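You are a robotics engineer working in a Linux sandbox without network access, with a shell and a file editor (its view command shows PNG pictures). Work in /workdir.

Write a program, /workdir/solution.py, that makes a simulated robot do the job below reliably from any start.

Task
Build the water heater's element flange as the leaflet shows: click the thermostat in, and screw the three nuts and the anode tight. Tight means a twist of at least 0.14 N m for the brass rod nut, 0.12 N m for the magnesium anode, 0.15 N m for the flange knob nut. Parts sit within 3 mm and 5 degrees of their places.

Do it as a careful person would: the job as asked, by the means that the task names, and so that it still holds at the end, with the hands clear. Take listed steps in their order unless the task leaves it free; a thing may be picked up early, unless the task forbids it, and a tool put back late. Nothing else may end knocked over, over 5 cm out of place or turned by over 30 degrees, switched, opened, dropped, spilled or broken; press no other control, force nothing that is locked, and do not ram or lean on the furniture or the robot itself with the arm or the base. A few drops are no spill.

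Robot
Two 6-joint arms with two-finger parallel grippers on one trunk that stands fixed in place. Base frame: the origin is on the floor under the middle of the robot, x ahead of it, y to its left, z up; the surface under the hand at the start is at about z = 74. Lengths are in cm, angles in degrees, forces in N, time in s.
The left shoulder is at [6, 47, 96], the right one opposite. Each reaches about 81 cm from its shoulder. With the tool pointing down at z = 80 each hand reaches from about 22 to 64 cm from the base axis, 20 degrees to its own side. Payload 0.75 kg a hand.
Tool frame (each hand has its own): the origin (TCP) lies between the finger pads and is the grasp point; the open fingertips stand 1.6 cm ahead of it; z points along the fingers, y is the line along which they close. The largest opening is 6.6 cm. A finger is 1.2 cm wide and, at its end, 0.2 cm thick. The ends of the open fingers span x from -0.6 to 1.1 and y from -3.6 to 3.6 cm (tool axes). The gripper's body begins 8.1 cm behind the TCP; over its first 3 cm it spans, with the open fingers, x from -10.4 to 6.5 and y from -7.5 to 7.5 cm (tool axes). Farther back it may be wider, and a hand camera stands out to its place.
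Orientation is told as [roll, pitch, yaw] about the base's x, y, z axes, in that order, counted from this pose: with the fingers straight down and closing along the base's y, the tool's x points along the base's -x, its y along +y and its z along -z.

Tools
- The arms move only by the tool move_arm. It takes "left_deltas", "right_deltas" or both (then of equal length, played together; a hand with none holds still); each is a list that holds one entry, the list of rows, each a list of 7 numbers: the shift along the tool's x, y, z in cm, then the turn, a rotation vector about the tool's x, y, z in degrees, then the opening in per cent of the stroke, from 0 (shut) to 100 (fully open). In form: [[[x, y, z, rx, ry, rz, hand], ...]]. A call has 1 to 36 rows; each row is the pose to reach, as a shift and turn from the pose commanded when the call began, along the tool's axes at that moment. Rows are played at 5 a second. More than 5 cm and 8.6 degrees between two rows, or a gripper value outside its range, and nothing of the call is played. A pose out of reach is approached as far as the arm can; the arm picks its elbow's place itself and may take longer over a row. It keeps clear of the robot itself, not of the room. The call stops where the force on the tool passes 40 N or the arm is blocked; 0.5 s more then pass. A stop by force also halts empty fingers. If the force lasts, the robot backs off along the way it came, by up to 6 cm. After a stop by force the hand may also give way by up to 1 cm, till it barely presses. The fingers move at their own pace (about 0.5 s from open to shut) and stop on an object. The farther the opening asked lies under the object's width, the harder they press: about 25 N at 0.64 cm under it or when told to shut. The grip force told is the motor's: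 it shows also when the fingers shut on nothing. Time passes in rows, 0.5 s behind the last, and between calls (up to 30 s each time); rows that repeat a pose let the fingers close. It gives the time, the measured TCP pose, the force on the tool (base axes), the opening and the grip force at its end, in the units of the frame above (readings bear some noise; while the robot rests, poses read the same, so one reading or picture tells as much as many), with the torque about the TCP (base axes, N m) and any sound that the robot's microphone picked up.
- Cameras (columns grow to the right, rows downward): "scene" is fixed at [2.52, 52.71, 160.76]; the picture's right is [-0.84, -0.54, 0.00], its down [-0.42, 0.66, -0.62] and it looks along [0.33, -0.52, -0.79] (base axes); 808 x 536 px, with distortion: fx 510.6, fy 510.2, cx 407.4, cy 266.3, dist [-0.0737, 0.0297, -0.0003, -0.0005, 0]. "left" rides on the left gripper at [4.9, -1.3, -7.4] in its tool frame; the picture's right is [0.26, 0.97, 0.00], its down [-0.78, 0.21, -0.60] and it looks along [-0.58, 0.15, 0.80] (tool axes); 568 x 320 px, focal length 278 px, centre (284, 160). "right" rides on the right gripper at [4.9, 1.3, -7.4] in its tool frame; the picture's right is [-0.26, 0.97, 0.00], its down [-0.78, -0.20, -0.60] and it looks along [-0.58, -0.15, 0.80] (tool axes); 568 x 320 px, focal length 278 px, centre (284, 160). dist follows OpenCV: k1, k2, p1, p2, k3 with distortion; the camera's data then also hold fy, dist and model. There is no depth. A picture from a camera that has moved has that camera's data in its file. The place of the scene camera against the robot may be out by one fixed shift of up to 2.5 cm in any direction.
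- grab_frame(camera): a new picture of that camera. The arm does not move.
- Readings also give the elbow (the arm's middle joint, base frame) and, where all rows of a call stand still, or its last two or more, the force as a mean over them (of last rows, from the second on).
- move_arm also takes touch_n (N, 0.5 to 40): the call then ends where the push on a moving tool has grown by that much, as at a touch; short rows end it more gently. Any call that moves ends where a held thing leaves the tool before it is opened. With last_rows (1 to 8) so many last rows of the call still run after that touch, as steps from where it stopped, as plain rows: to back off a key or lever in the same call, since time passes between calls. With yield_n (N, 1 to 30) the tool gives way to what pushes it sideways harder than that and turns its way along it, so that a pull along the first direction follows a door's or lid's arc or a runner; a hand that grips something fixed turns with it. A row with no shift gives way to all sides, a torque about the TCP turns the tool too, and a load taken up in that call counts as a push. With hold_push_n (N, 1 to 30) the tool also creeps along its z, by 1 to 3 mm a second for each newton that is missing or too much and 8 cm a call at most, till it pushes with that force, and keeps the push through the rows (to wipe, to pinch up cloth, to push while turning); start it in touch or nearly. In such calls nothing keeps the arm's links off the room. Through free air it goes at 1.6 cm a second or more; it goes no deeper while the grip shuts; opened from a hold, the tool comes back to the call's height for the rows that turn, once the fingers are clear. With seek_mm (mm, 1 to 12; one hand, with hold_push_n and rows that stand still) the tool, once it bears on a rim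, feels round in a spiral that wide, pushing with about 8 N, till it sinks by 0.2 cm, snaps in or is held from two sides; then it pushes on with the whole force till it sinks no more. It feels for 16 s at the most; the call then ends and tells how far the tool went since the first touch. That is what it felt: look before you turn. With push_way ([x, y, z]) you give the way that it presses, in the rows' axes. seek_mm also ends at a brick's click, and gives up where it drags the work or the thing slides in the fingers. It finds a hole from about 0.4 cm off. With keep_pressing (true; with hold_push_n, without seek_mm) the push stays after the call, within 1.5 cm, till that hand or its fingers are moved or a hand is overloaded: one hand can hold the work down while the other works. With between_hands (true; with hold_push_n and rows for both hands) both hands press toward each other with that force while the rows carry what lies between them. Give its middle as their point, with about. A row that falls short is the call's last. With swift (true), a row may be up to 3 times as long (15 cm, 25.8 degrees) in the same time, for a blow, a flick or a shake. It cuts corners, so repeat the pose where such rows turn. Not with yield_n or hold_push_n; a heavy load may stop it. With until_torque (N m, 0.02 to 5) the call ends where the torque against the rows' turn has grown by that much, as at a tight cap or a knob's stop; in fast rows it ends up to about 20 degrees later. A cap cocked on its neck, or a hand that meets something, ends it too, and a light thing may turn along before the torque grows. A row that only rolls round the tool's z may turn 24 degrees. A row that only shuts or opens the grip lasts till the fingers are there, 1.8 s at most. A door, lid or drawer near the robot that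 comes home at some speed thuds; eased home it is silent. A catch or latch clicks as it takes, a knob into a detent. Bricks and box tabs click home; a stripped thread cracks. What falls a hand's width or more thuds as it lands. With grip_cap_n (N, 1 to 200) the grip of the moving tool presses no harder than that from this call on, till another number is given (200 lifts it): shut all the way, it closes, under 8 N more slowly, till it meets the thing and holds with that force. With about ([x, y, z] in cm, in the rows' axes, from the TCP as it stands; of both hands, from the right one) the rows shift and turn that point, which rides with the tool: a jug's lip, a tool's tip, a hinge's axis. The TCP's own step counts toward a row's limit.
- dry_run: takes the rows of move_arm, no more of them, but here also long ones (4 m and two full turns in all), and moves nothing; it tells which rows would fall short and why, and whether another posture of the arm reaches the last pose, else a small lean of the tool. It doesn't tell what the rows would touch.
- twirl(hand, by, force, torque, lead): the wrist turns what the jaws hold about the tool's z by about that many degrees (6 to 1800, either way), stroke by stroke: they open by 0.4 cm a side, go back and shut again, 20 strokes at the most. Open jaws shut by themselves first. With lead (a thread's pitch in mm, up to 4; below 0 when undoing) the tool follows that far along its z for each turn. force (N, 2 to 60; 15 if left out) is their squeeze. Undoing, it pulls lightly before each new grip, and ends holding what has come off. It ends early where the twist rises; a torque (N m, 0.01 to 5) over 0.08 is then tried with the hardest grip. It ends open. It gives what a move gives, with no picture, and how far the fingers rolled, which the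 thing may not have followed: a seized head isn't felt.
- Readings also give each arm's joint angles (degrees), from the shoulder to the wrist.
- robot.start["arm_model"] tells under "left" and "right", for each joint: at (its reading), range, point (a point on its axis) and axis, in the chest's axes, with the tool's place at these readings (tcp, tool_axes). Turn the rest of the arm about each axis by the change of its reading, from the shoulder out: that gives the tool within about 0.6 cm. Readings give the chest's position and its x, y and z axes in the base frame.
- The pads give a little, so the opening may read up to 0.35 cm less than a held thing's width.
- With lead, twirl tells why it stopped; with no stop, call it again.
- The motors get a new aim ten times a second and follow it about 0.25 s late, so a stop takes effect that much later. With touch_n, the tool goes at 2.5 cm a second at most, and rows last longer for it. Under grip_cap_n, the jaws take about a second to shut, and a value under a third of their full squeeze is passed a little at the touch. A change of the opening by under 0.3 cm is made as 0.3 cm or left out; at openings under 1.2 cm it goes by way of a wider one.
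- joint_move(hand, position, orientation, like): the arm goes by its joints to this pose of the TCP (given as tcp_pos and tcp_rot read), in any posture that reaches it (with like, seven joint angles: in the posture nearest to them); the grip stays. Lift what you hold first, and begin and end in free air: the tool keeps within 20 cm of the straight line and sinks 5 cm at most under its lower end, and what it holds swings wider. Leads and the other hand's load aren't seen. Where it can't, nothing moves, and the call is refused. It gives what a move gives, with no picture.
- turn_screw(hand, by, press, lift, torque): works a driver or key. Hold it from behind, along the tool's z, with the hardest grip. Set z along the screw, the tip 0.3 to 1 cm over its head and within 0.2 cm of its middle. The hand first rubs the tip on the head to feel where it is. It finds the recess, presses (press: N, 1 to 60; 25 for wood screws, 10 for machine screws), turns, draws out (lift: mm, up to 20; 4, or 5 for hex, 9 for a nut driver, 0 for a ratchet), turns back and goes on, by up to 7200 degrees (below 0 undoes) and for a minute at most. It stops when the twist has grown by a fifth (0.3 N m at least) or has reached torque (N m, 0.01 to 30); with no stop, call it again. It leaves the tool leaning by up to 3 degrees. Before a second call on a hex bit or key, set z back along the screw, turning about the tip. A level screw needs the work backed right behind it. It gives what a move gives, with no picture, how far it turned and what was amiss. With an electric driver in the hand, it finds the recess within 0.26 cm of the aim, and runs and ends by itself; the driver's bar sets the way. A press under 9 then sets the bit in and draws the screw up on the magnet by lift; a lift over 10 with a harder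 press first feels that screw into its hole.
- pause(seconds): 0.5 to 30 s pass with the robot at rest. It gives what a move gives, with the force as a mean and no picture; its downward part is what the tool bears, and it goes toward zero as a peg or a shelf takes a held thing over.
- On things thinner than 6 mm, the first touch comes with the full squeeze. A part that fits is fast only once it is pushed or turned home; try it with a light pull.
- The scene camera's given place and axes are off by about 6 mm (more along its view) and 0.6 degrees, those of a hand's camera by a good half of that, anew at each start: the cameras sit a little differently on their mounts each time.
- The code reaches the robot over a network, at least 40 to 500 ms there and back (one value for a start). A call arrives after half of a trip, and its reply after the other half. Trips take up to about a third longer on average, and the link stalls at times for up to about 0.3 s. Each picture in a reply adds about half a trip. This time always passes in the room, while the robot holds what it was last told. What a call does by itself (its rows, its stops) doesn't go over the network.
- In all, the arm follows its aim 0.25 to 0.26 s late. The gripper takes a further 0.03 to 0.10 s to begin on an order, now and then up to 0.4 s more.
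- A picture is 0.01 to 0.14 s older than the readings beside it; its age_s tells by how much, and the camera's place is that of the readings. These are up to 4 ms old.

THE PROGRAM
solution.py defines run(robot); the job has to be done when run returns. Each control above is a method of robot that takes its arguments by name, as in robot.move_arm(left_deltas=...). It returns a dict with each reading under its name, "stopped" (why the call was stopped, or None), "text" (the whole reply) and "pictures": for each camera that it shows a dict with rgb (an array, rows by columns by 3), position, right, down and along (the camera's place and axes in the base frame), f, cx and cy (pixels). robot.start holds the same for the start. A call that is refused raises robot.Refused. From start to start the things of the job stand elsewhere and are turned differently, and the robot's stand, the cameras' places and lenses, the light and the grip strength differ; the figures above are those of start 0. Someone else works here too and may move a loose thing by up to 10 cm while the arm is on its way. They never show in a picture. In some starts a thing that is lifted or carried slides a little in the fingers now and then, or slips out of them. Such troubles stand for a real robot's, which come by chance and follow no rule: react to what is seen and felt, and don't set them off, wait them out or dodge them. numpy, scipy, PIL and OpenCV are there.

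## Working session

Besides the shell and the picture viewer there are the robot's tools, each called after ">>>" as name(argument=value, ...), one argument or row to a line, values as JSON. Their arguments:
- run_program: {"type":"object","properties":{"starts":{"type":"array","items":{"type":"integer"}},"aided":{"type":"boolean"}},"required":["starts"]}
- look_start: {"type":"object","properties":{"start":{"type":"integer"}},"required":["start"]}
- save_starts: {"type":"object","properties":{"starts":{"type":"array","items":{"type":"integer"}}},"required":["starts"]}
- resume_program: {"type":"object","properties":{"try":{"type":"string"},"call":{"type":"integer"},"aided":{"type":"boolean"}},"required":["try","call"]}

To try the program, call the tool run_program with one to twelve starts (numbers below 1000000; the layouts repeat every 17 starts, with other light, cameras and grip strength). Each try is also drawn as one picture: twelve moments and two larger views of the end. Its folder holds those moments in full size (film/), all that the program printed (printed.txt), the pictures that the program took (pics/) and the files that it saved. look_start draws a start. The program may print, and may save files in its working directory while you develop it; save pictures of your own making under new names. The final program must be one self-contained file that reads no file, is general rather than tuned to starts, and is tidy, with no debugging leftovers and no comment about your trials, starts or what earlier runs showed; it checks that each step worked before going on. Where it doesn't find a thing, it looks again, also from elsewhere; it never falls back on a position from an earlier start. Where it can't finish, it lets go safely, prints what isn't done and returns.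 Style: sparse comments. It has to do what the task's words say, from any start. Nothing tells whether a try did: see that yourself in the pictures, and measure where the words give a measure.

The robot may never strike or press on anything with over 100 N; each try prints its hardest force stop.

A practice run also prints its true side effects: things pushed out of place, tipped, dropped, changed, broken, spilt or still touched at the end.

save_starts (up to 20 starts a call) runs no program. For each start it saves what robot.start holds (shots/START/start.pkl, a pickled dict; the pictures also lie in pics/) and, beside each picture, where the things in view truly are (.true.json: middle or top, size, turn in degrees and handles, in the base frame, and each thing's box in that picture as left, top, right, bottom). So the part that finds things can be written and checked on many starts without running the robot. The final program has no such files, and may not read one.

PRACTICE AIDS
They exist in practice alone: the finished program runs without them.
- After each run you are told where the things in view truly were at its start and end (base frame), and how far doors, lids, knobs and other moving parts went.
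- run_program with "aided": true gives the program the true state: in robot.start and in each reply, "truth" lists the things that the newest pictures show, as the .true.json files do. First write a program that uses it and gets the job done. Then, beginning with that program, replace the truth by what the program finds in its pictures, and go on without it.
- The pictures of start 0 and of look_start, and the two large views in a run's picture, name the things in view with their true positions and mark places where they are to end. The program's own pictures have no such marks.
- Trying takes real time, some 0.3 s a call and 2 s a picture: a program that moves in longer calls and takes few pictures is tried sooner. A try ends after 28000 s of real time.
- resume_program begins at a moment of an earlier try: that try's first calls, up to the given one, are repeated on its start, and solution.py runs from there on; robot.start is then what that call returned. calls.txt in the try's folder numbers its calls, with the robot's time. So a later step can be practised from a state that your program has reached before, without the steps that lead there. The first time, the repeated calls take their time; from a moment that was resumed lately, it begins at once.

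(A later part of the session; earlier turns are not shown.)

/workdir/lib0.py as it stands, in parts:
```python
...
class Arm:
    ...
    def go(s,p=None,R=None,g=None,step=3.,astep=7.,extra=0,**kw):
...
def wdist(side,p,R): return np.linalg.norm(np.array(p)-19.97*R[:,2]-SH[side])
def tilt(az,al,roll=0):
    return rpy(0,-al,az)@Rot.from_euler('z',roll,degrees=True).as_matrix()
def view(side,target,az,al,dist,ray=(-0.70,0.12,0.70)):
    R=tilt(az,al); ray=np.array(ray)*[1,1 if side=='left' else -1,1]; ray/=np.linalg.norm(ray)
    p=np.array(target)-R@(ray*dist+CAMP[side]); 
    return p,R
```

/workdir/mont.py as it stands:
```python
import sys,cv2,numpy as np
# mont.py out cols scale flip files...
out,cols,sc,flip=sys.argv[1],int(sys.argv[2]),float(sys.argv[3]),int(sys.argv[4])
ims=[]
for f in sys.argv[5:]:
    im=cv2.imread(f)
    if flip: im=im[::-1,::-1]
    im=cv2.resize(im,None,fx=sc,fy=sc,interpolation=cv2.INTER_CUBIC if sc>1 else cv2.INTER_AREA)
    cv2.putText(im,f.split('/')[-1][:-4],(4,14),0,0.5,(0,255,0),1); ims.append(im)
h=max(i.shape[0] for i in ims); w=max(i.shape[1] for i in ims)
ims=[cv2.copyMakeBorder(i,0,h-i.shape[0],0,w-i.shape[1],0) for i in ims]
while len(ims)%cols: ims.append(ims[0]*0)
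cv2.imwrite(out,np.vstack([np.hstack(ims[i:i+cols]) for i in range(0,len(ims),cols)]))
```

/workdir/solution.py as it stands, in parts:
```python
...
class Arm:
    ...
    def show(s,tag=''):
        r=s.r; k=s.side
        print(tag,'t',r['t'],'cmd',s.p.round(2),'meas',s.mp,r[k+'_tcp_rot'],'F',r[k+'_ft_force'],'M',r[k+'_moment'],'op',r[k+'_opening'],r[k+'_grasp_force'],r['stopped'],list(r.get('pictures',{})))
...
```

```bash
cd /workdir; D=$(ls -d runs/* | tail -1); python3 mont.py tmp/a.png 2 1.3 1 $D/g{0,1,2,4,5,6}.png $D/f{50,0}.png
```

```text
(no output)
```

View /workdir/tmp/a.png

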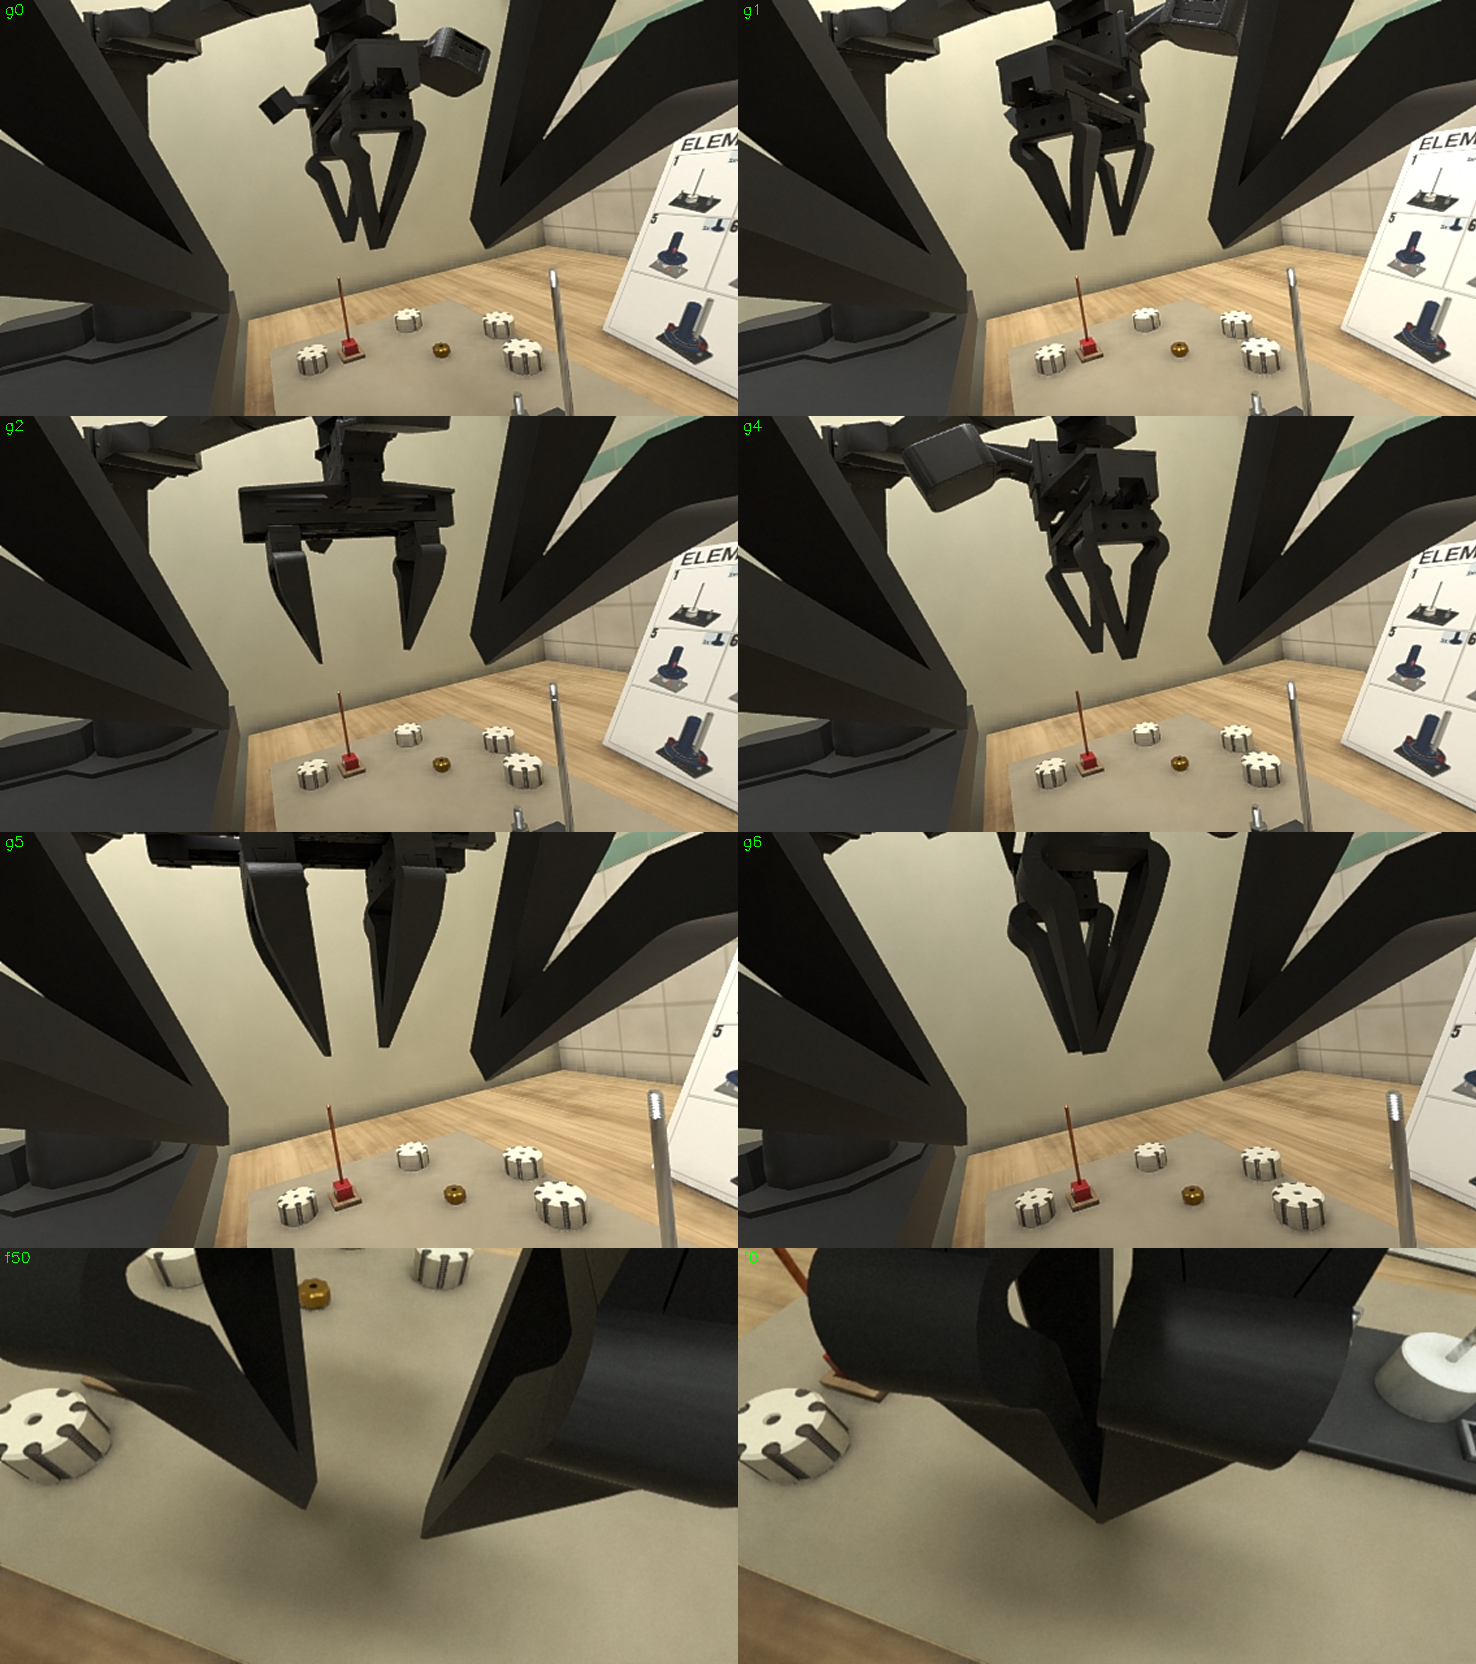

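```bash
cd /workdir; cat > col0.py <<'EOF'
def hand_balls(side,w):
    h=w/2; B=[]
    for z in np.arange(1.45,-5.8,-0.6):
        hw=0.6+(1.6-z)*0.32; th=min(2.3,0.25+(1.6-z)*0.42); r=th/2
        for x in np.linspace(-1,1,max(2,int(np.ceil(2*hw/max(r,0.5)))))*max(hw-r*0.7,0.1):
            for s in(1,-1): B.append([x,s*(h+r),z,r])
    for s in(1,-1):
        for x in(-1.2,0,1.2): B.append([x,s*(h+1.3),-7,1.4])
    for y in np.linspace(-6.6,6.6,11):
        for x in(-1.2,1.2): B.append([x,y,-9.3,1.5])
    for z in(-12,-14,-16,-18,-20,-22): B.append([-0.3,0,z,3.2])
    for x,z in((-5,-12.5),(-7.2,-11),(-8.8,-11.8),(-7.8,-13)):
        for y in(-1,1): B.append([x,y,z,1.8])
    s=-1 if side=='left' else 1
    B+=[[5.8,1.5*s,-8.6,1.4],[3.6,1.2*s,-9,0.8]]
    return np.array(B)
def clear(side,p,R,obst,w=6.6):
    B=hand_balls(side,w); P=B[:,:3]@R.T+p; r=B[:,3]
    d=(P[:,2]-r-74.9).min()
    for x,y,rad,top in obst:
        a=np.hypot(P[:,0]-x,P[:,1]-y)-rad; b=P[:,2]-top
        d=min(d,(np.where((a>0)&(b>0),np.hypot(a,b),np.maximum(a,b))-r).min())
    return d
def obstacles(truth):
    o=[]
    for t in truth:
        x,y,z=t['centre']; n=t['name']; top=t['foot_top_z'][1]
        if 'carrier' in n: o+=[(x,y+1.5,0.6,top),(x,y,10.5,76.2),(x,y+7,1,80.6),(x,y-7,1,80.6),(x,y+1.5,2.4,78.6)]
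        elif 'sheathed' in n: o+=[(x,y,4.6,top),(x,y,8.2,76.5)]
        elif 'leaflet' in n or 'board' in n: pass
        else: o.append((x,y,t['size'][0]/2+0.5,top))
    return o
EOF
cat > exp1.py <<'EOF'
def run(robot):
    L=Arm(robot,'left'); Rr=Arm(robot,'right'); log=[]
    T=robot.grab_frame(camera='scene')['truth']; O=obstacles(T)
    C=np.array([t for t in T if 'carrier' in t['name']][0]['centre'])*[1,1,0]
    rng=np.random.default_rng(int(C[0]))
    Rr.go([30,-30,106]); L.go([30,30,106])
    def safe(A,p,R):
        w=Rot.from_matrix(A.R.T@R).as_rotvec()
        for s in np.linspace(0,1,12):
            pp=A.p+(p-A.p)*s; RR=A.R@Rot.from_rotvec(w*s).as_matrix()
            if clear(A.side,pp,RR,O)<2.5 or not 27<wdist(A.side,pp,RR)<58.5: return False
        return True
    for A in (L,Rr):
        sg=-1 if A is L else 1; n=0; tries=0
        while n<22 and tries<20000:
            tries+=1
            p,R=view(A.side,C+[0,0,79]+rng.normal(size=3)*1.5,sg*rng.uniform(-10,100),rng.uniform(0,55),rng.uniform(15,34),ray=(-0.68,0.12,0.72))
            if p[0]<24 or not safe(A,p,R): continue
            A.go(p,R); n+=1
            for j in range(3 if n%5==0 else 1):
                if j:
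                    d=np.array([1.5,1.5,1.5])*(1 if j==1 else -1)
                    A.go(p+d*[1,1,1],R@Rot.from_rotvec(d*3,degrees=True).as_matrix()) if safe(A,p+d*0.5,R) else None
                    A.go(p,R)
                r=robot.grab_frame(camera=A.side)
                log.append(dict(side=A.side,cmd=(p,R),read={k:v for k,v in A.r.items() if k not in('truth','text')},pic=r['pictures'][A.side],C=C,j=j))
        A.go([A.p[0],A.p[1],102]); A.go([30,-sg*30,106],tilt(0,0))
    pickle.dump(log,open('log.pkl','wb'))
EOF
cat lib0.py col0.py exp1.py > solution.py
```

```text
(no output)
```

>>> run_program(
  starts=[0,1,4],
  aided=true,
)

```text
start 0: the program ran to its end; ended at 152 s after 143 calls; force stops 0; side effects: none; picture: runs/007_start0/film.png
truly, at the start (base frame, cm): ceramic element block middle [56.4, 29.4, 76.2], turned 129.0 degrees; ceramic element block middle [23.7, 3.9, 76.2], turned -37.0 degrees; ceramic element block middle [28.7, 36.1, 76.2], turned -136.0 degrees; ceramic element block middle [53.0, 20.3, 76.2], turned 147.0 degrees; ceramic element block middle [46.0, 40.2, 76.2], turned 49.0 degrees; sheathed flange middle [45.5, -19.0, 82.7], turned -90.0 degrees; flange gasket middle [32.8, -39.6, 75.5], turned -108.0 degrees; stem thermostat middle [34.5, 36.5, 81.1], turned -90.0 degrees; brass rod nut middle [45.9, 28.6, 75.6], turned 14.0 degrees; flange knob nut middle [24.8, -14.8, 76.1], turned 125.0 degrees; flange knob nut middle [32.5, -25.7, 76.1], turned -97.0 degrees; magnesium anode middle [50.5, -33.5, 84.2], turned -90.0 degrees; element carrier middle [43.5, 2.5, 83.8], turned -90.0 degrees; heater flange work board middle [40.5, 2.5, 76.7], turned -90.0 degrees
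truly, at the end (base frame, cm): ceramic element block middle [56.4, 29.4, 76.2], turned 129.0 degrees; ceramic element block middle [23.7, 3.9, 76.2], turned -37.0 degrees; ceramic element block middle [28.7, 36.1, 76.2], turned -136.0 degrees; ceramic element block middle [53.0, 20.3, 76.2], turned 147.0 degrees; ceramic element block middle [46.0, 40.2, 76.2], turned 49.0 degrees; sheathed flange middle [45.5, -19.0, 82.7], turned -90.0 degrees; flange gasket middle [32.8, -39.6, 75.5], turned -108.0 degrees; stem thermostat middle [34.5, 36.5, 81.1], turned -90.0 degrees; brass rod nut middle [45.9, 28.6, 75.6], turned 14.0 degrees; flange knob nut middle [24.8, -14.8, 76.1], turned 125.0 degrees; flange knob nut middle [32.5, -25.7, 76.1], turned -97.0 degrees; magnesium anode middle [50.5, -33.5, 84.2], turned -90.0 degrees; element carrier middle [43.5, 2.5, 83.8], turned -90.0 degrees; heater flange work board middle [40.5, 2.5, 76.7], turned -90.0 degrees

start 1: the program ran to its end; ended at 164 s after 142 calls; force stops 0; side effects: none; picture: runs/007_start1/film.png
truly, at the start (base frame, cm): ceramic element block middle [58.8, 32.4, 76.2], turned 56.0 degrees; ceramic element block middle [26.9, 4.3, 76.0], turned -36.0 degrees; ceramic element block middle [46.4, 40.6, 76.2], turned -153.0 degrees; ceramic element block middle [56.7, 21.3, 76.2], turned 71.0 degrees; ceramic element block middle [47.6, 30.1, 76.2], turned 47.0 degrees; sheathed flange middle [50.5, -19.0, 82.7], turned -90.0 degrees; flange gasket middle [30.6, -22.9, 75.5], turned 142.0 degrees; stem thermostat middle [39.5, 36.5, 81.1], turned -90.0 degrees; brass rod nut middle [61.0, 3.4, 75.6], turned -76.0 degrees; flange knob nut middle [28.5, 16.1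, 76.1], turned 110.0 degrees; flange knob nut middle [32.3, -39.8, 76.1], turned 64.0 degrees; magnesium anode middle [55.5, -33.5, 84.2], turned -90.0 degrees; heater flange work board middle [45.5, 2.5, 76.7], turned -90.0 degrees; element carrier middle [48.5, 2.5, 83.8], turned -90.0 degrees; element flange leaflet middle [78.7, 8.8, 87.3], turned -96.0 degrees
truly, at the end (base frame, cm): ceramic element block middle [58.8, 32.4, 76.2], turned 56.0 degrees; ceramic element block middle [26.9, 4.3, 76.0], turned -36.0 degrees; ceramic element block middle [46.4, 40.6, 76.2], turned -153.0 degrees; ceramic element block middle [56.7, 21.3, 76.2], turned 71.0 degrees; ceramic element block middle [47.6, 30.1, 76.2], turned 47.0 degrees; sheathed flange middle [44.9, -18.1, 82.7], turned -89.0 degrees; flange gasket middle [30.6, -22.9, 75.5], turned 142.0 degrees; stem thermostat middle [39.5, 36.5, 81.1], turned -90.0 degrees; brass rod nut middle [61.0, 3.4, 75.6], turned -76.0 degrees; flange knob nut middle [28.5, 16.1, 76.1], turned 110.0 degrees; flange knob nut middle [32.3, -39.8, 76.1], turned 64.0 degrees; magnesium anode middle [55.5, -33.5, 84.2], turned -90.0 degrees; heater flange work board middle [45.5, 2.5, 76.7], turned -90.0 degrees; element carrier middle [48.5, 2.5, 83.8], turned -90.0 degrees

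start 4: the program ran to its end; ended at 171 s after 142 calls; force stops 0; side effects: none; picture: runs/007_start4/film.png
truly, at the start (base frame, cm): ceramic element block middle [37.4, -8.2, 76.2], turned -3.0 degrees; ceramic element block middle [56.9, 33.2, 76.2], turned 131.0 degrees; ceramic element block middle [32.7, 29.0, 76.2], turned -8.0 degrees; ceramic element block middle [57.3, 23.7, 76.2], turned 65.0 degrees; ceramic element block middle [48.1, 40.1, 76.2], turned 6.0 degrees; sheathed flange middle [49.2, -23.1, 82.7], turned 1.0 degrees; flange gasket middle [45.7, -42.8, 75.5], turned 41.0 degrees; stem thermostat middle [44.5, 31.5, 81.1], turned -90.0 degrees; brass rod nut middle [60.4, 15.9, 75.6], turned 130.0 degrees; flange knob nut middle [37.8, -21.7, 76.1], turned 132.0 degrees; flange knob nut middle [40.8, -1.3, 76.1], turned 99.0 degrees; magnesium anode middle [60.5, -38.5, 84.2], turned -90.0 degrees; heater flange work board middle [50.5, -2.5, 76.7], turned -90.0 degrees; element carrier middle [53.5, -2.5, 83.8], turned -90.0 degrees
truly, at the end (base frame, cm): ceramic element block middle [37.4, -8.2, 76.2], turned -3.0 degrees; ceramic element block middle [56.9, 33.2, 76.2], turned 131.0 degrees; ceramic element block middle [32.7, 29.0, 76.2], turned -8.0 degrees; ceramic element block middle [57.3, 23.7, 76.2], turned 65.0 degrees; ceramic element block middle [48.1, 40.1, 76.2], turned 6.0 degrees; sheathed flange middle [49.2, -23.1, 82.7], turned 1.0 degrees; flange gasket middle [45.7, -42.8, 75.5], turned 41.0 degrees; stem thermostat middle [44.5, 31.5, 81.1], turned -90.0 degrees; brass rod nut middle [60.4, 15.9, 75.6], turned 130.0 degrees; flange knob nut middle [37.8, -21.7, 76.1], turned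 132.0 degrees; flange knob nut middle [40.8, -1.3, 76.1], turned 99.0 degrees; magnesium anode middle [60.5, -38.5, 84.2], turned -90.0 degrees
```

```bash
cd /workdir; ls runs
```

```text
002_start1
003_start6
004_start6
005_start0
006_start0
007_start0
007_start1
007_start4
```

```bash
cd /workdir; mkdir -p src
cat > src/00_head.py <<'EOF'
"""Assembles the water heater's element flange in the order of its leaflet.

Lengths are in cm and angles in degrees. The arms are soft and their readings are
off by millimetres and degrees, so every part is steered by fitting its model to
the edges seen in the hand cameras.
"""
import itertools

import cv2
import numpy as np
from scipy.spatial import ConvexHull
from scipy.spatial.transform import Rotation

UP = np.array([0.0, 0.0, 1.0])
SIDES = ("left", "right")


def vec(*values):
    return np.array(values, float)


def unit(v):
    return v / np.maximum(np.linalg.norm(v, axis=-1, keepdims=True), 1e-9)


def turn(rotvec):
    return Rotation.from_rotvec(rotvec, degrees=True).as_matrix()


def rotvec(R):
    return Rotation.from_matrix(R).as_rotvec(degrees=True)


def rot_z(angle):
    c, s = np.cos(np.radians(angle)), np.sin(np.radians(angle))
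    return np.array([[c, -s, 0], [s, c, 0], [0, 0, 1.0]])


def rot_y(angle):
    c, s = np.cos(np.radians(angle)), np.sin(np.radians(angle))
    return np.array([[c, 0, s], [0, 1.0, 0], [-s, 0, c]])


def wrap(angle, period=360.0):
    return (angle + period / 2) % period - period / 2


def bearing(v):
    return np.degrees(np.arctan2(v[1], v[0]))


class Pose:
    def __init__(self, p=(0, 0, 0), R=None):
        self.p = np.array(p, float)
        self.R = np.eye(3) if R is None else np.array(R, float)

    def __matmul__(self, other):
        return Pose(self.p + self.R @ other.p, self.R @ other.R)

    def __call__(self, points):
        return np.asarray(points, float) @ self.R.T + self.p

    @property
    def inv(self):
        return Pose(-self.R.T @ self.p, self.R.T)

    @property
    def yaw(self):
        return bearing([self.R[0, 0] + self.R[1, 1], self.R[1, 0] - self.R[0, 1]])

    @property
    def lean(self):
        return np.degrees(np.arccos(np.clip(self.R[2, 2], -1, 1)))

    def shifted(self, d):
        return Pose(self.p + d, self.R)

    def turned(self, w, about=None):
        about, R = self.p if about is None else about, turn(w)
        return Pose(about + R @ (self.p - about), R @ self.R)

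    def nudged(self, step):
        return Pose(self.p + step[:3], turn(step[3:]) @ self.R)

    def step_to(self, other):
        return np.r_[other.p - self.p, rotvec(other.R @ self.R.T)]

    def toward(self, other, share):
        return self.nudged(self.step_to(other) * share)
EOF
cat > src/20_fit.py <<'EOF'


# ---------------------------------------------------------------- fitting models to pictures

# Colour mixes that rise toward the inside of a thing; "any" takes every edge.
TONES = {"dark": (-0.33, -0.34, -0.33), "light": (0.33, 0.34, 0.33), "red": (0.9, -1.1, 0.0),
         "blue": (-0.7, -0.3, 1.25), "brass": (0.7, 0.5, -1.6), "any": None}


class Solid:
    """An upright cylinder (r), box (r a pair) or regular prism (sides) of a model."""

    def __init__(self, x, y, z0, z1, r, tone="any", rims="top bottom side", sides=0, phase=0.0, hole=False):
        self.centre, self.z0, self.z1, self.r = vec(x, y), z0, z1, r
        self.tone, self.rims, self.hole = tone, rims.split(), hole
        self.round = np.isscalar(r) and not sides
        if np.isscalar(r):
            a = np.radians(phase) + np.arange(sides or 20) * 2 * np.pi / (sides or 20)
            self.corners = self.centre + r * np.c_[np.cos(a), np.sin(a)]
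        else:
            self.corners = self.centre + vec(*r) * [(1, 1), (-1, 1), (-1, -1), (1, -1)]
        run = np.roll(self.corners, -1, 0) - self.corners
        self.normals = unit(np.c_[run[:, 1], -run[:, 0], 0 * run[:, 0]])
        reach = (self.normals[:, :2] * self.corners).sum(1)
        self.planes = np.r_[np.c_[self.normals, 0.03 - reach], [[0, 0, 1, 0.03 - z1], [0, 0, -1, z0 + 0.03]]]

    def outline(self, eye, gap):
        """Rows of point, tangent, outward direction and rim number of the outline seen from eye."""
        if self.round:
            n = int(np.clip(2 * np.pi * self.r / gap, 10, 120))
            a = np.arange(n) * 2 * np.pi / n
            out = np.c_[np.cos(a), np.sin(a), 0 * a]
            ring = self.centre + self.r * out[:, :2]
            to_eye = eye[:2] - self.centre
            half = np.arccos(min(1.0, self.r / max(np.linalg.norm(to_eye), 1e-6)))
            a = np.arctan2(to_eye[1], to_eye[0]) + vec(-half, half) if half else vec()
            post_out = np.c_[np.cos(a), np.sin(a), 0 * a]
            posts = self.centre + self.r * post_out[:, :2]
        else:
            ring, out = [], []
            for a, b, normal in zip(self.corners, np.roll(self.corners, -1, 0), self.normals):
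                n = max(1, int(np.linalg.norm(b - a) / gap))
                ring += list(a + (b - a) * (np.arange(n)[:, None] + 1) / (n + 1))
                out += [normal] * n
            ring, out = np.array(ring), np.array(out)
            facing = ((eye[:2] - self.corners) * self.normals[:, :2]).sum(1) > 0
            edge = facing != np.roll(facing, 1)
            posts, post_out = self.corners[edge], unit(self.normals + np.roll(self.normals, 1, 0))[edge]
        front = ((eye[:2] - ring) * out[:, :2]).sum(1) > 0
        along = np.cross(UP, out)
        parts = [np.zeros((0, 10))]
        for number, name, z, up in ((0, "top", self.z1, 1), (1, "bottom", self.z0, -1)):
            face_seen = (eye[2] - z) * up > 0
            if self.hole:
                use, outward = np.full(len(ring), face_seen), out
            else:
                use, outward = front != face_seen, out + up * UP
                if name == "top" and "face" in self.rims and face_seen:
                    use, outward = use | front, out
            if name in self.rims:
                parts.append(np.c_[ring, np.full(len(ring), z), along, outward, np.full(len(ring), number)][use])
        if "side" in self.rims and not self.hole:
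            n = max(1, int((self.z1 - self.z0) / gap))
            z = self.z0 + (self.z1 - self.z0) * (np.arange(n) + 1) / (n + 1)
            for post, outward in zip(posts, post_out):
                parts.append(np.c_[np.tile(post, (n, 1)), z, np.tile(np.r_[UP, outward, 2], (n, 1))])
        return np.concatenate(parts)


def crossed(planes, eye, points):
    """Which sight lines from eye to points pass through the convex body with these planes."""
    a = planes[:, :3] @ eye + planes[:, 3]
    slope = (points - eye) @ planes[:, :3].T
    t = -a / np.where(np.abs(slope) < 1e-9, 1e-9, slope)
    enter = np.where(slope <= -1e-9, t, 0).max(1)
    leave = np.where(slope > -1e-9, t, 1).min(1)
    return np.maximum(enter, 0) < np.minimum(leave, 1)


class Node:
    """A camera or thing whose pose is refined; with a parent it rides on that node."""

    def __init__(self, pose, sigma=None, parent=None, solids=(), screens=()):
        self.local, self.parent, self.solids = pose, parent, solids
        self.prior = pose
        self.info = self.cov = None
        if sigma is not None:
            sigma = np.asarray(sigma, float)
            self.info = np.linalg.inv(sigma) if sigma.ndim == 2 else np.diag(sigma ** -2.0)
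        self.screens = [s.planes for s in solids if not s.hole] + list(screens)

    @property
    def pose(self):
        return self.parent.pose @ self.local if self.parent else self.local

    @property
    def chain(self):
        return ([self] if self.info is not None else []) + (self.parent.chain if self.parent else [])

    def local_of(self, pose):
        return self.parent.pose.inv @ pose if self.parent else pose

    def nudge(self, step):
        self.local = self.local_of(self.pose.nudged(step))

    def strain(self):
        return (self.parent.pose @ self.prior if self.parent else self.prior).step_to(self.pose)


def camera_pose(picture):
    axes = np.c_[picture["right"], picture["down"], picture["along"]]
    return Pose(picture["position"], Rotation.from_matrix(axes).as_matrix())


class View:
    def __init__(self, picture, node):
        self.node, self.rgb = node, np.asarray(picture["rgb"])
        self.focal = vec(picture["f"], picture.get("fy", picture["f"]))
        self.middle = vec(picture["cx"], picture["cy"]) - 0.5
        self.dist = np.asarray(picture.get("dist", np.zeros(5)), float)
        self.size = vec(*self.rgb.shape[1::-1])
        smooth = cv2.GaussianBlur(self.rgb.astype(np.float32), (0, 0), 0.7)
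        self.smooth = smooth * (130.0 / max(np.percentile(smooth[::4, ::4, 1], 70), 40.0))

    def project(self, points):
        c = self.node.pose.inv(points)
        u = c[..., :2] / np.maximum(c[..., 2:], 0.05)
        r2 = np.minimum((u ** 2).sum(-1, keepdims=True), 2.0)
        return u * (1 + self.dist[0] * r2 + self.dist[1] * r2 ** 2) * self.focal + self.middle

    def ray(self, pixels):
        u = d = (np.asarray(pixels, float) - self.middle) / self.focal
        for _ in range(5):
            r2 = (u ** 2).sum(-1, keepdims=True)
            u = d / (1 + self.dist[0] * r2 + self.dist[1] * r2 ** 2)
        return unit(np.concatenate([u, np.ones_like(u[..., :1])], -1)) @ self.node.pose.R.T

    def on_level(self, pixels, z):
        ray, eye = self.ray(pixels), self.node.pose.p
        return eye + ray * (z - eye[2]) / np.minimum(ray[..., 2:], -0.02)

    def sample(self, pixels, image=None):
        flat = pixels.reshape(len(pixels), -1, 2).astype(np.float32)
        values = cv2.remap(self.smooth if image is None else image, flat, None, cv2.INTER_LINEAR,
                           borderMode=cv2.BORDER_REPLICATE)
        return values.reshape(pixels.shape[:-1] + values.shape[2:])

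    def sees(self, points, nodes, border=4):
        pixels, pose = self.project(points), self.node.pose
        seen = ((pixels > border) & (pixels < self.size - 1 - border)).all(1) & (pose.inv(points)[:, 2] > 1)
        for node in nodes:
            if node.screens and seen.any():
                back = node.pose.inv
                eye, local = back(pose.p), back(points[seen])
                seen[seen] = ~np.any([crossed(planes, eye, local) for planes in node.screens], 0)
        return seen


class Edges:
    """The model edges that one view should show."""

    def __init__(self, view, things, screens, spacing=4.0):
        eye, rows = view.node.pose.p, [np.zeros((0, 13))]
        for i, thing in enumerate(things):
            pose = thing.pose
            local_eye = pose.inv(eye)
            for j, solid in enumerate(thing.solids):
                if solid.rims:
                    far = np.linalg.norm(local_eye - np.r_[solid.centre, np.clip(local_eye[2], solid.z0, solid.z1)])
                    o = solid.outline(local_eye, max(far, 6.0) * spacing / view.focal[0])
                    labels = np.tile([i, j, list(TONES).index(solid.tone)], (len(o), 1))
                    rows.append(np.c_[pose(o[:, :3]), o[:, 3:6] @ pose.R.T, o[:, 6:9] @ pose.R.T, o[:, 9], labels])
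        rows = np.concatenate(rows)
        rows = rows[view.sees(rows[:, :3], list(things) + list(screens))]
        self.view, self.things, self.points, self.outward = view, things, rows[:, :3], rows[:, 6:9]
        self.rim, self.thing, self.solid, self.tone = rows[:, 9:].T.astype(int)
        self.pixels = view.project(self.points)
        self.along = unit(view.project(self.points + 0.01 * rows[:, 3:6]) - self.pixels)
        normal = self.along[:, ::-1] * [1, -1]
        side = ((view.project(self.points + 0.01 * self.outward) - self.pixels) * normal).sum(1)
        self.normal = normal * np.where(side < 0, -1, 1)[:, None]

    def response(self, drop):
        """Edge strength from the fall in colour toward the outside, per sample and its tone."""
        strength = np.linalg.norm(drop, axis=-1) * 0.58
        for number, mix in enumerate(TONES.values()):
            if mix:
                strength[self.tone == number] = drop[self.tone == number] @ np.float32(mix)
        return strength

    def match(self, reach):
        """Finds the best edge within reach pixels along each normal."""
        self.offset = self.strength = np.zeros(len(self.pixels))
        if not len(self.pixels):
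            return self
        s = np.arange(-reach - 1.5, reach + 1.75, 0.5)
        line = self.pixels[:, None] + self.normal[:, None] * s[:, None]
        profile = sum(self.view.sample(line + self.along[:, None] * t) for t in (-1.3, 0, 1.3)) / 3
        r, s = self.response(profile[:, :-2] - profile[:, 2:]), s[1:-1]
        peak = (r[:, 1:-1] >= r[:, :-2]) & (r[:, 1:-1] > r[:, 2:]) & (r[:, 1:-1] > 0)
        value = np.where(peak, r[:, 1:-1] / (np.abs(r[:, 1:-1]) + 6) * np.exp(-(s[1:-1] / (reach + 0.5)) ** 2), 0)
        k, i = value.argmax(1) + 1, np.arange(len(r))
        a, b, c = r[i, k - 1], r[i, k], r[i, k + 1]
        self.offset = s[k] + 0.5 * np.clip(0.5 * (c - a) / np.maximum(2 * b - a - c, 1e-6), -0.5, 0.5)
        self.strength = np.where(value.max(1) > 0, b * b / (b * b + 16), 0)
        return self

    def jacobian(self, nodes):
        """How each sample moves along its normal with the shift and turn of each node."""
        grad = np.stack([((self.view.project(self.points + 0.002 * e) - self.pixels) * self.normal).sum(1) / 0.002
                         for e in np.eye(3)], 1)
        J = np.zeros((len(grad), 6 * len(nodes)))
        for k, node in enumerate(nodes):
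            sign = vec(*[node in thing.chain for thing in self.things])[self.thing] - (node in self.view.node.chain)
            lever = np.radians(np.cross(self.points - node.pose.p, grad))
            J[:, 6 * k:6 * k + 6] = np.c_[grad, lever] * sign[:, None]
        return J

    def support(self, thing):
        """Count and share of the thing's samples that lie on an edge."""
        mine = self.thing == self.things.index(thing)
        hits = (self.strength * (np.abs(self.offset) < 1.1))[mine].sum()
        return hits, hits / max(mine.sum(), 1)

    def best_shift(self, reach, rolls=(0,), mask=None):
        """The shift and roll of the samples in the picture that puts most of them on edges."""
        view, use = self.view, np.ones(len(self.pixels), bool) if mask is None else mask
        if use.sum() < 6:
            return np.zeros(2), 0.0, 0.0
        soft = cv2.GaussianBlur(view.smooth, (0, 0), 1.0)
        gx, gy = cv2.Sobel(soft, -1, 1, 0, scale=0.125), cv2.Sobel(soft, -1, 0, 1, scale=0.125)
        steps = np.arange(-reach, reach + 0.1, 2.0 if reach > 14 else 1.0)
        shifts = np.stack(np.meshgrid(steps, steps), -1).reshape(-1, 2)
        centre, best = self.pixels[use].mean(0), (-1.0, None, None)
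        for roll in rolls:
            spin = rot_z(roll)[:2, :2]
            at = ((self.pixels - centre) @ spin.T + centre)[:, None] + shifts
            normal = (self.normal @ spin.T).astype(np.float32)[:, None, None]
            dx, dy = view.sample(at, gx), view.sample(at, gy)
            r = self.response(-dx * normal[..., 0] - dy * normal[..., 1])
            r = np.maximum(r - 0.6 * np.linalg.norm(dx * normal[..., 1] - dy * normal[..., 0], axis=-1), 0)
            score = (r / (r + 3))[use].mean(0) * (1 - 0.15 * (shifts ** 2).sum(1) / reach ** 2)
            if score.max() > best[0]:
                best = (score.max(), shifts[score.argmax()], roll)
        return best[1], best[2], best[0]


def swing_camera(view, things, screens, reach, rolls=(0,)):
    """Turns the camera so that the things' outlines fall roughly on their edges."""
    edges = Edges(view, things, screens, 7.0)
    shift, roll, score = edges.best_shift(reach, rolls)
    if score:
        centre = edges.pixels.mean(0)
        goal = (edges.pixels - centre) @ rot_z(roll)[:2, :2].T + centre + shift
        swing = Rotation.align_vectors(view.ray(edges.pixels), view.ray(goal))[0]
        view.node.nudge(np.r_[0, 0, 0, swing.as_rotvec(degrees=True)])
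    return score


def refine(views, things, screens=(), reaches=(6, 4, 3, 2, 2)):
    """Moves all free nodes till the outlines lie on the pictures' edges; gives the last matches."""
    nodes = list(dict.fromkeys(n for owner in [v.node for v in views] + list(things) for n in owner.chain))
    for reach in reaches:
        found = [Edges(view, things, screens).match(reach) for view in views]
        J = np.concatenate([e.jacobian(nodes) for e in found])
        offset, strength = np.concatenate([e.offset for e in found]), np.concatenate([e.strength for e in found])
        prior = np.zeros((J.shape[1],) * 2)
        for k, node in enumerate(nodes):
            prior[6 * k:6 * k + 6, 6 * k:6 * k + 6] = node.info
        pull, step = prior @ np.concatenate([node.strain() for node in nodes]), np.zeros(J.shape[1])
        for scale in vec(0.8, 0.5, 0.35, 0.25, 0.25) * reach:
            weight = 0.7 * strength / (1 + ((offset - J @ step) / scale) ** 2) ** 2
            H = J.T @ (J * weight[:, None]) + prior
            step = np.linalg.solve(H, J.T @ (weight * offset) - pull)
        cov = np.linalg.inv(H)
        for k in sorted(range(len(nodes)), key=lambda k: -len(nodes[k].chain)):
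            nodes[k].nudge(step[6 * k:6 * k + 6])
            nodes[k].cov = cov[6 * k:6 * k + 6, 6 * k:6 * k + 6]
    return [Edges(view, things, screens).match(2) for view in views]
EOF
cat > dev.py <<'EOF'
import pickle,glob,time,sys,json
def load(*names):
    for n in names: exec(compile(open(f'/workdir/src/{n}.py').read(),n,'exec'),G)
def overlay(edges,scale=2,flip=True,crop=None,label=''):
    import cv2,numpy as np
    v=edges.view; im=cv2.resize(v.rgb[:,:,::-1],None,fx=scale,fy=scale,interpolation=cv2.INTER_CUBIC)
    for i,u in enumerate(edges.pixels):
        ok=hasattr(edges,'offset') and abs(edges.offset[i])<1.1 and edges.strength[i]>0.3
        q=(u+0.5)*scale-0.5
        cv2.circle(im,(int(q[0]*16),int(q[1]*16)),int(0.9*16),(0,255,0) if ok else (255,0,255),-1,cv2.LINE_AA,4)
    if crop is not None: im=im[crop[1]*scale:crop[3]*scale,crop[0]*scale:crop[2]*scale]
    if flip: im=im[::-1,::-1]
    im=np.ascontiguousarray(im); cv2.putText(im,label,(4,16),0,0.55,(0,255,255),1)
    return im
def sheet(ims,cols,name='/workdir/tmp/a.png'):
    import cv2,numpy as np
    h=max(i.shape[0] for i in ims); w=max(i.shape[1] for i in ims)
    ims=[cv2.copyMakeBorder(i,0,h-i.shape[0],0,w-i.shape[1],0) for i in ims]
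    while len(ims)%cols: ims.append(ims[0]*0)
    cv2.imwrite(name,np.vstack([np.hstack(ims[i:i+cols]) for i in range(0,len(ims),cols)]))
EOF
cat > an2.py <<'EOF'
import dev; from dev import *; dev.G=globals(); load('00_head','20_fit')
np.set_printoptions(precision=2,suppress=True,linewidth=200)
DOWN=np.diag([-1.,1,-1])
def tool_of(r,side): return Pose(r[side+'_tcp_pos'],Rotation.from_euler('xyz',r[side+'_tcp_rot'],degrees=True).as_matrix()@DOWN)
def finger_planes(w,margin=0.2):
    out=[]
    for s in(1,-1):
        P=[(sx*x,s*(w/2+y),z) for z,x,t in((1.6,0.6,0.25),(-2.7,2.0,2.0),(-5.4,3.0,2.3),(-6.2,2.9,2.3)) for sx in(1,-1) for y in(0,t)]
        out.append(ConvexHull(P).equations-[0,0,0,margin])
    return out
def carrier():
    return [Solid(0,0,74.9,75.9,(6,9),'dark'),Solid(0,1.5,75.9,78.2,2.3,'light','top bottom side face'),Solid(0,1.5,78.2,92.75,0.3,'any','top side'),
      Solid(0,7,75.9,78.4,0.7,'any','side',6),Solid(0,-7,75.9,78.4,0.7,'any','side',6),Solid(0,7,78.4,80.3,0.3,'any','top side'),Solid(0,-7,78.4,80.3,0.3,'any','top side'),
      Solid(-2.6,-1.9,75.9,76.4,(1.35,1.65),'light','top face')]
def setup(e,solids):
    side=e['side']; tool=tool_of(e['read'],side); cam=Node(camera_pose(e['pic']),[1,1,1,5,5,5])
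    hand=Node(cam.pose.inv@tool,None,cam,screens=finger_planes(e['read'][side+'_opening']))
    return View(e['pic'],cam),hand,Node(Pose(e['C']),None,solids=solids)
if __name__=='__main__':
    log=pickle.load(open('runs/007_start0/log.pkl','rb')); ims=[]
    for i in (0,2,3,12,33,40):
        v,hand,car=setup(log[i],carrier()); t=time.time()
        sc=swing_camera(v,[car],[hand],40,(-4,0,4)); e=refine([v],[car],[hand],(10,8,6,4,3,2))[0]
        print(i,sc,v.node.strain(),e.support(car),time.time()-t); ims.append(overlay(e,1.5 and 2,crop=(100,0,468,270),label=str(i)))
    sheet(ims,2)
EOF
python3 an2.py
```

```text
0 0.5082297218590975 [ 0.17  1.42  0.3  -3.16  0.33  3.98] (np.float32(193.68726), np.float64(0.6844072645207597)) 0.0973813533782959
2 0.41871248534321787 [ 0.14  0.86 -0.43 -2.22  1.85  4.7 ] (np.float32(173.8953), np.float64(0.5701485055391906)) 0.0892329216003418
3 0.4919082280769944 [-0.21  1.04 -0.33 -1.41  2.57  1.52] (np.float32(189.73611), np.float64(0.6849679223897225)) 0.07182884216308594
12 0.4795628786087036 [-0.17  1.86 -0.11 -2.78  1.36  3.14] (np.float32(190.3577), np.float64(0.6081715544191794)) 0.07388043403625488
33 0.5204202873706818 [-0.08  0.59 -0.48 -1.12 -2.72  1.65] (np.float32(234.49574), np.float64(0.6876707999936996)) 0.08275485038757324
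40 0.5496022166311741 [ 0.12  0.83 -1.23 -0.3  -3.91  1.1 ] (np.float32(208.35637), np.float64(0.6742924563707271)) 0.07454395294189453
```

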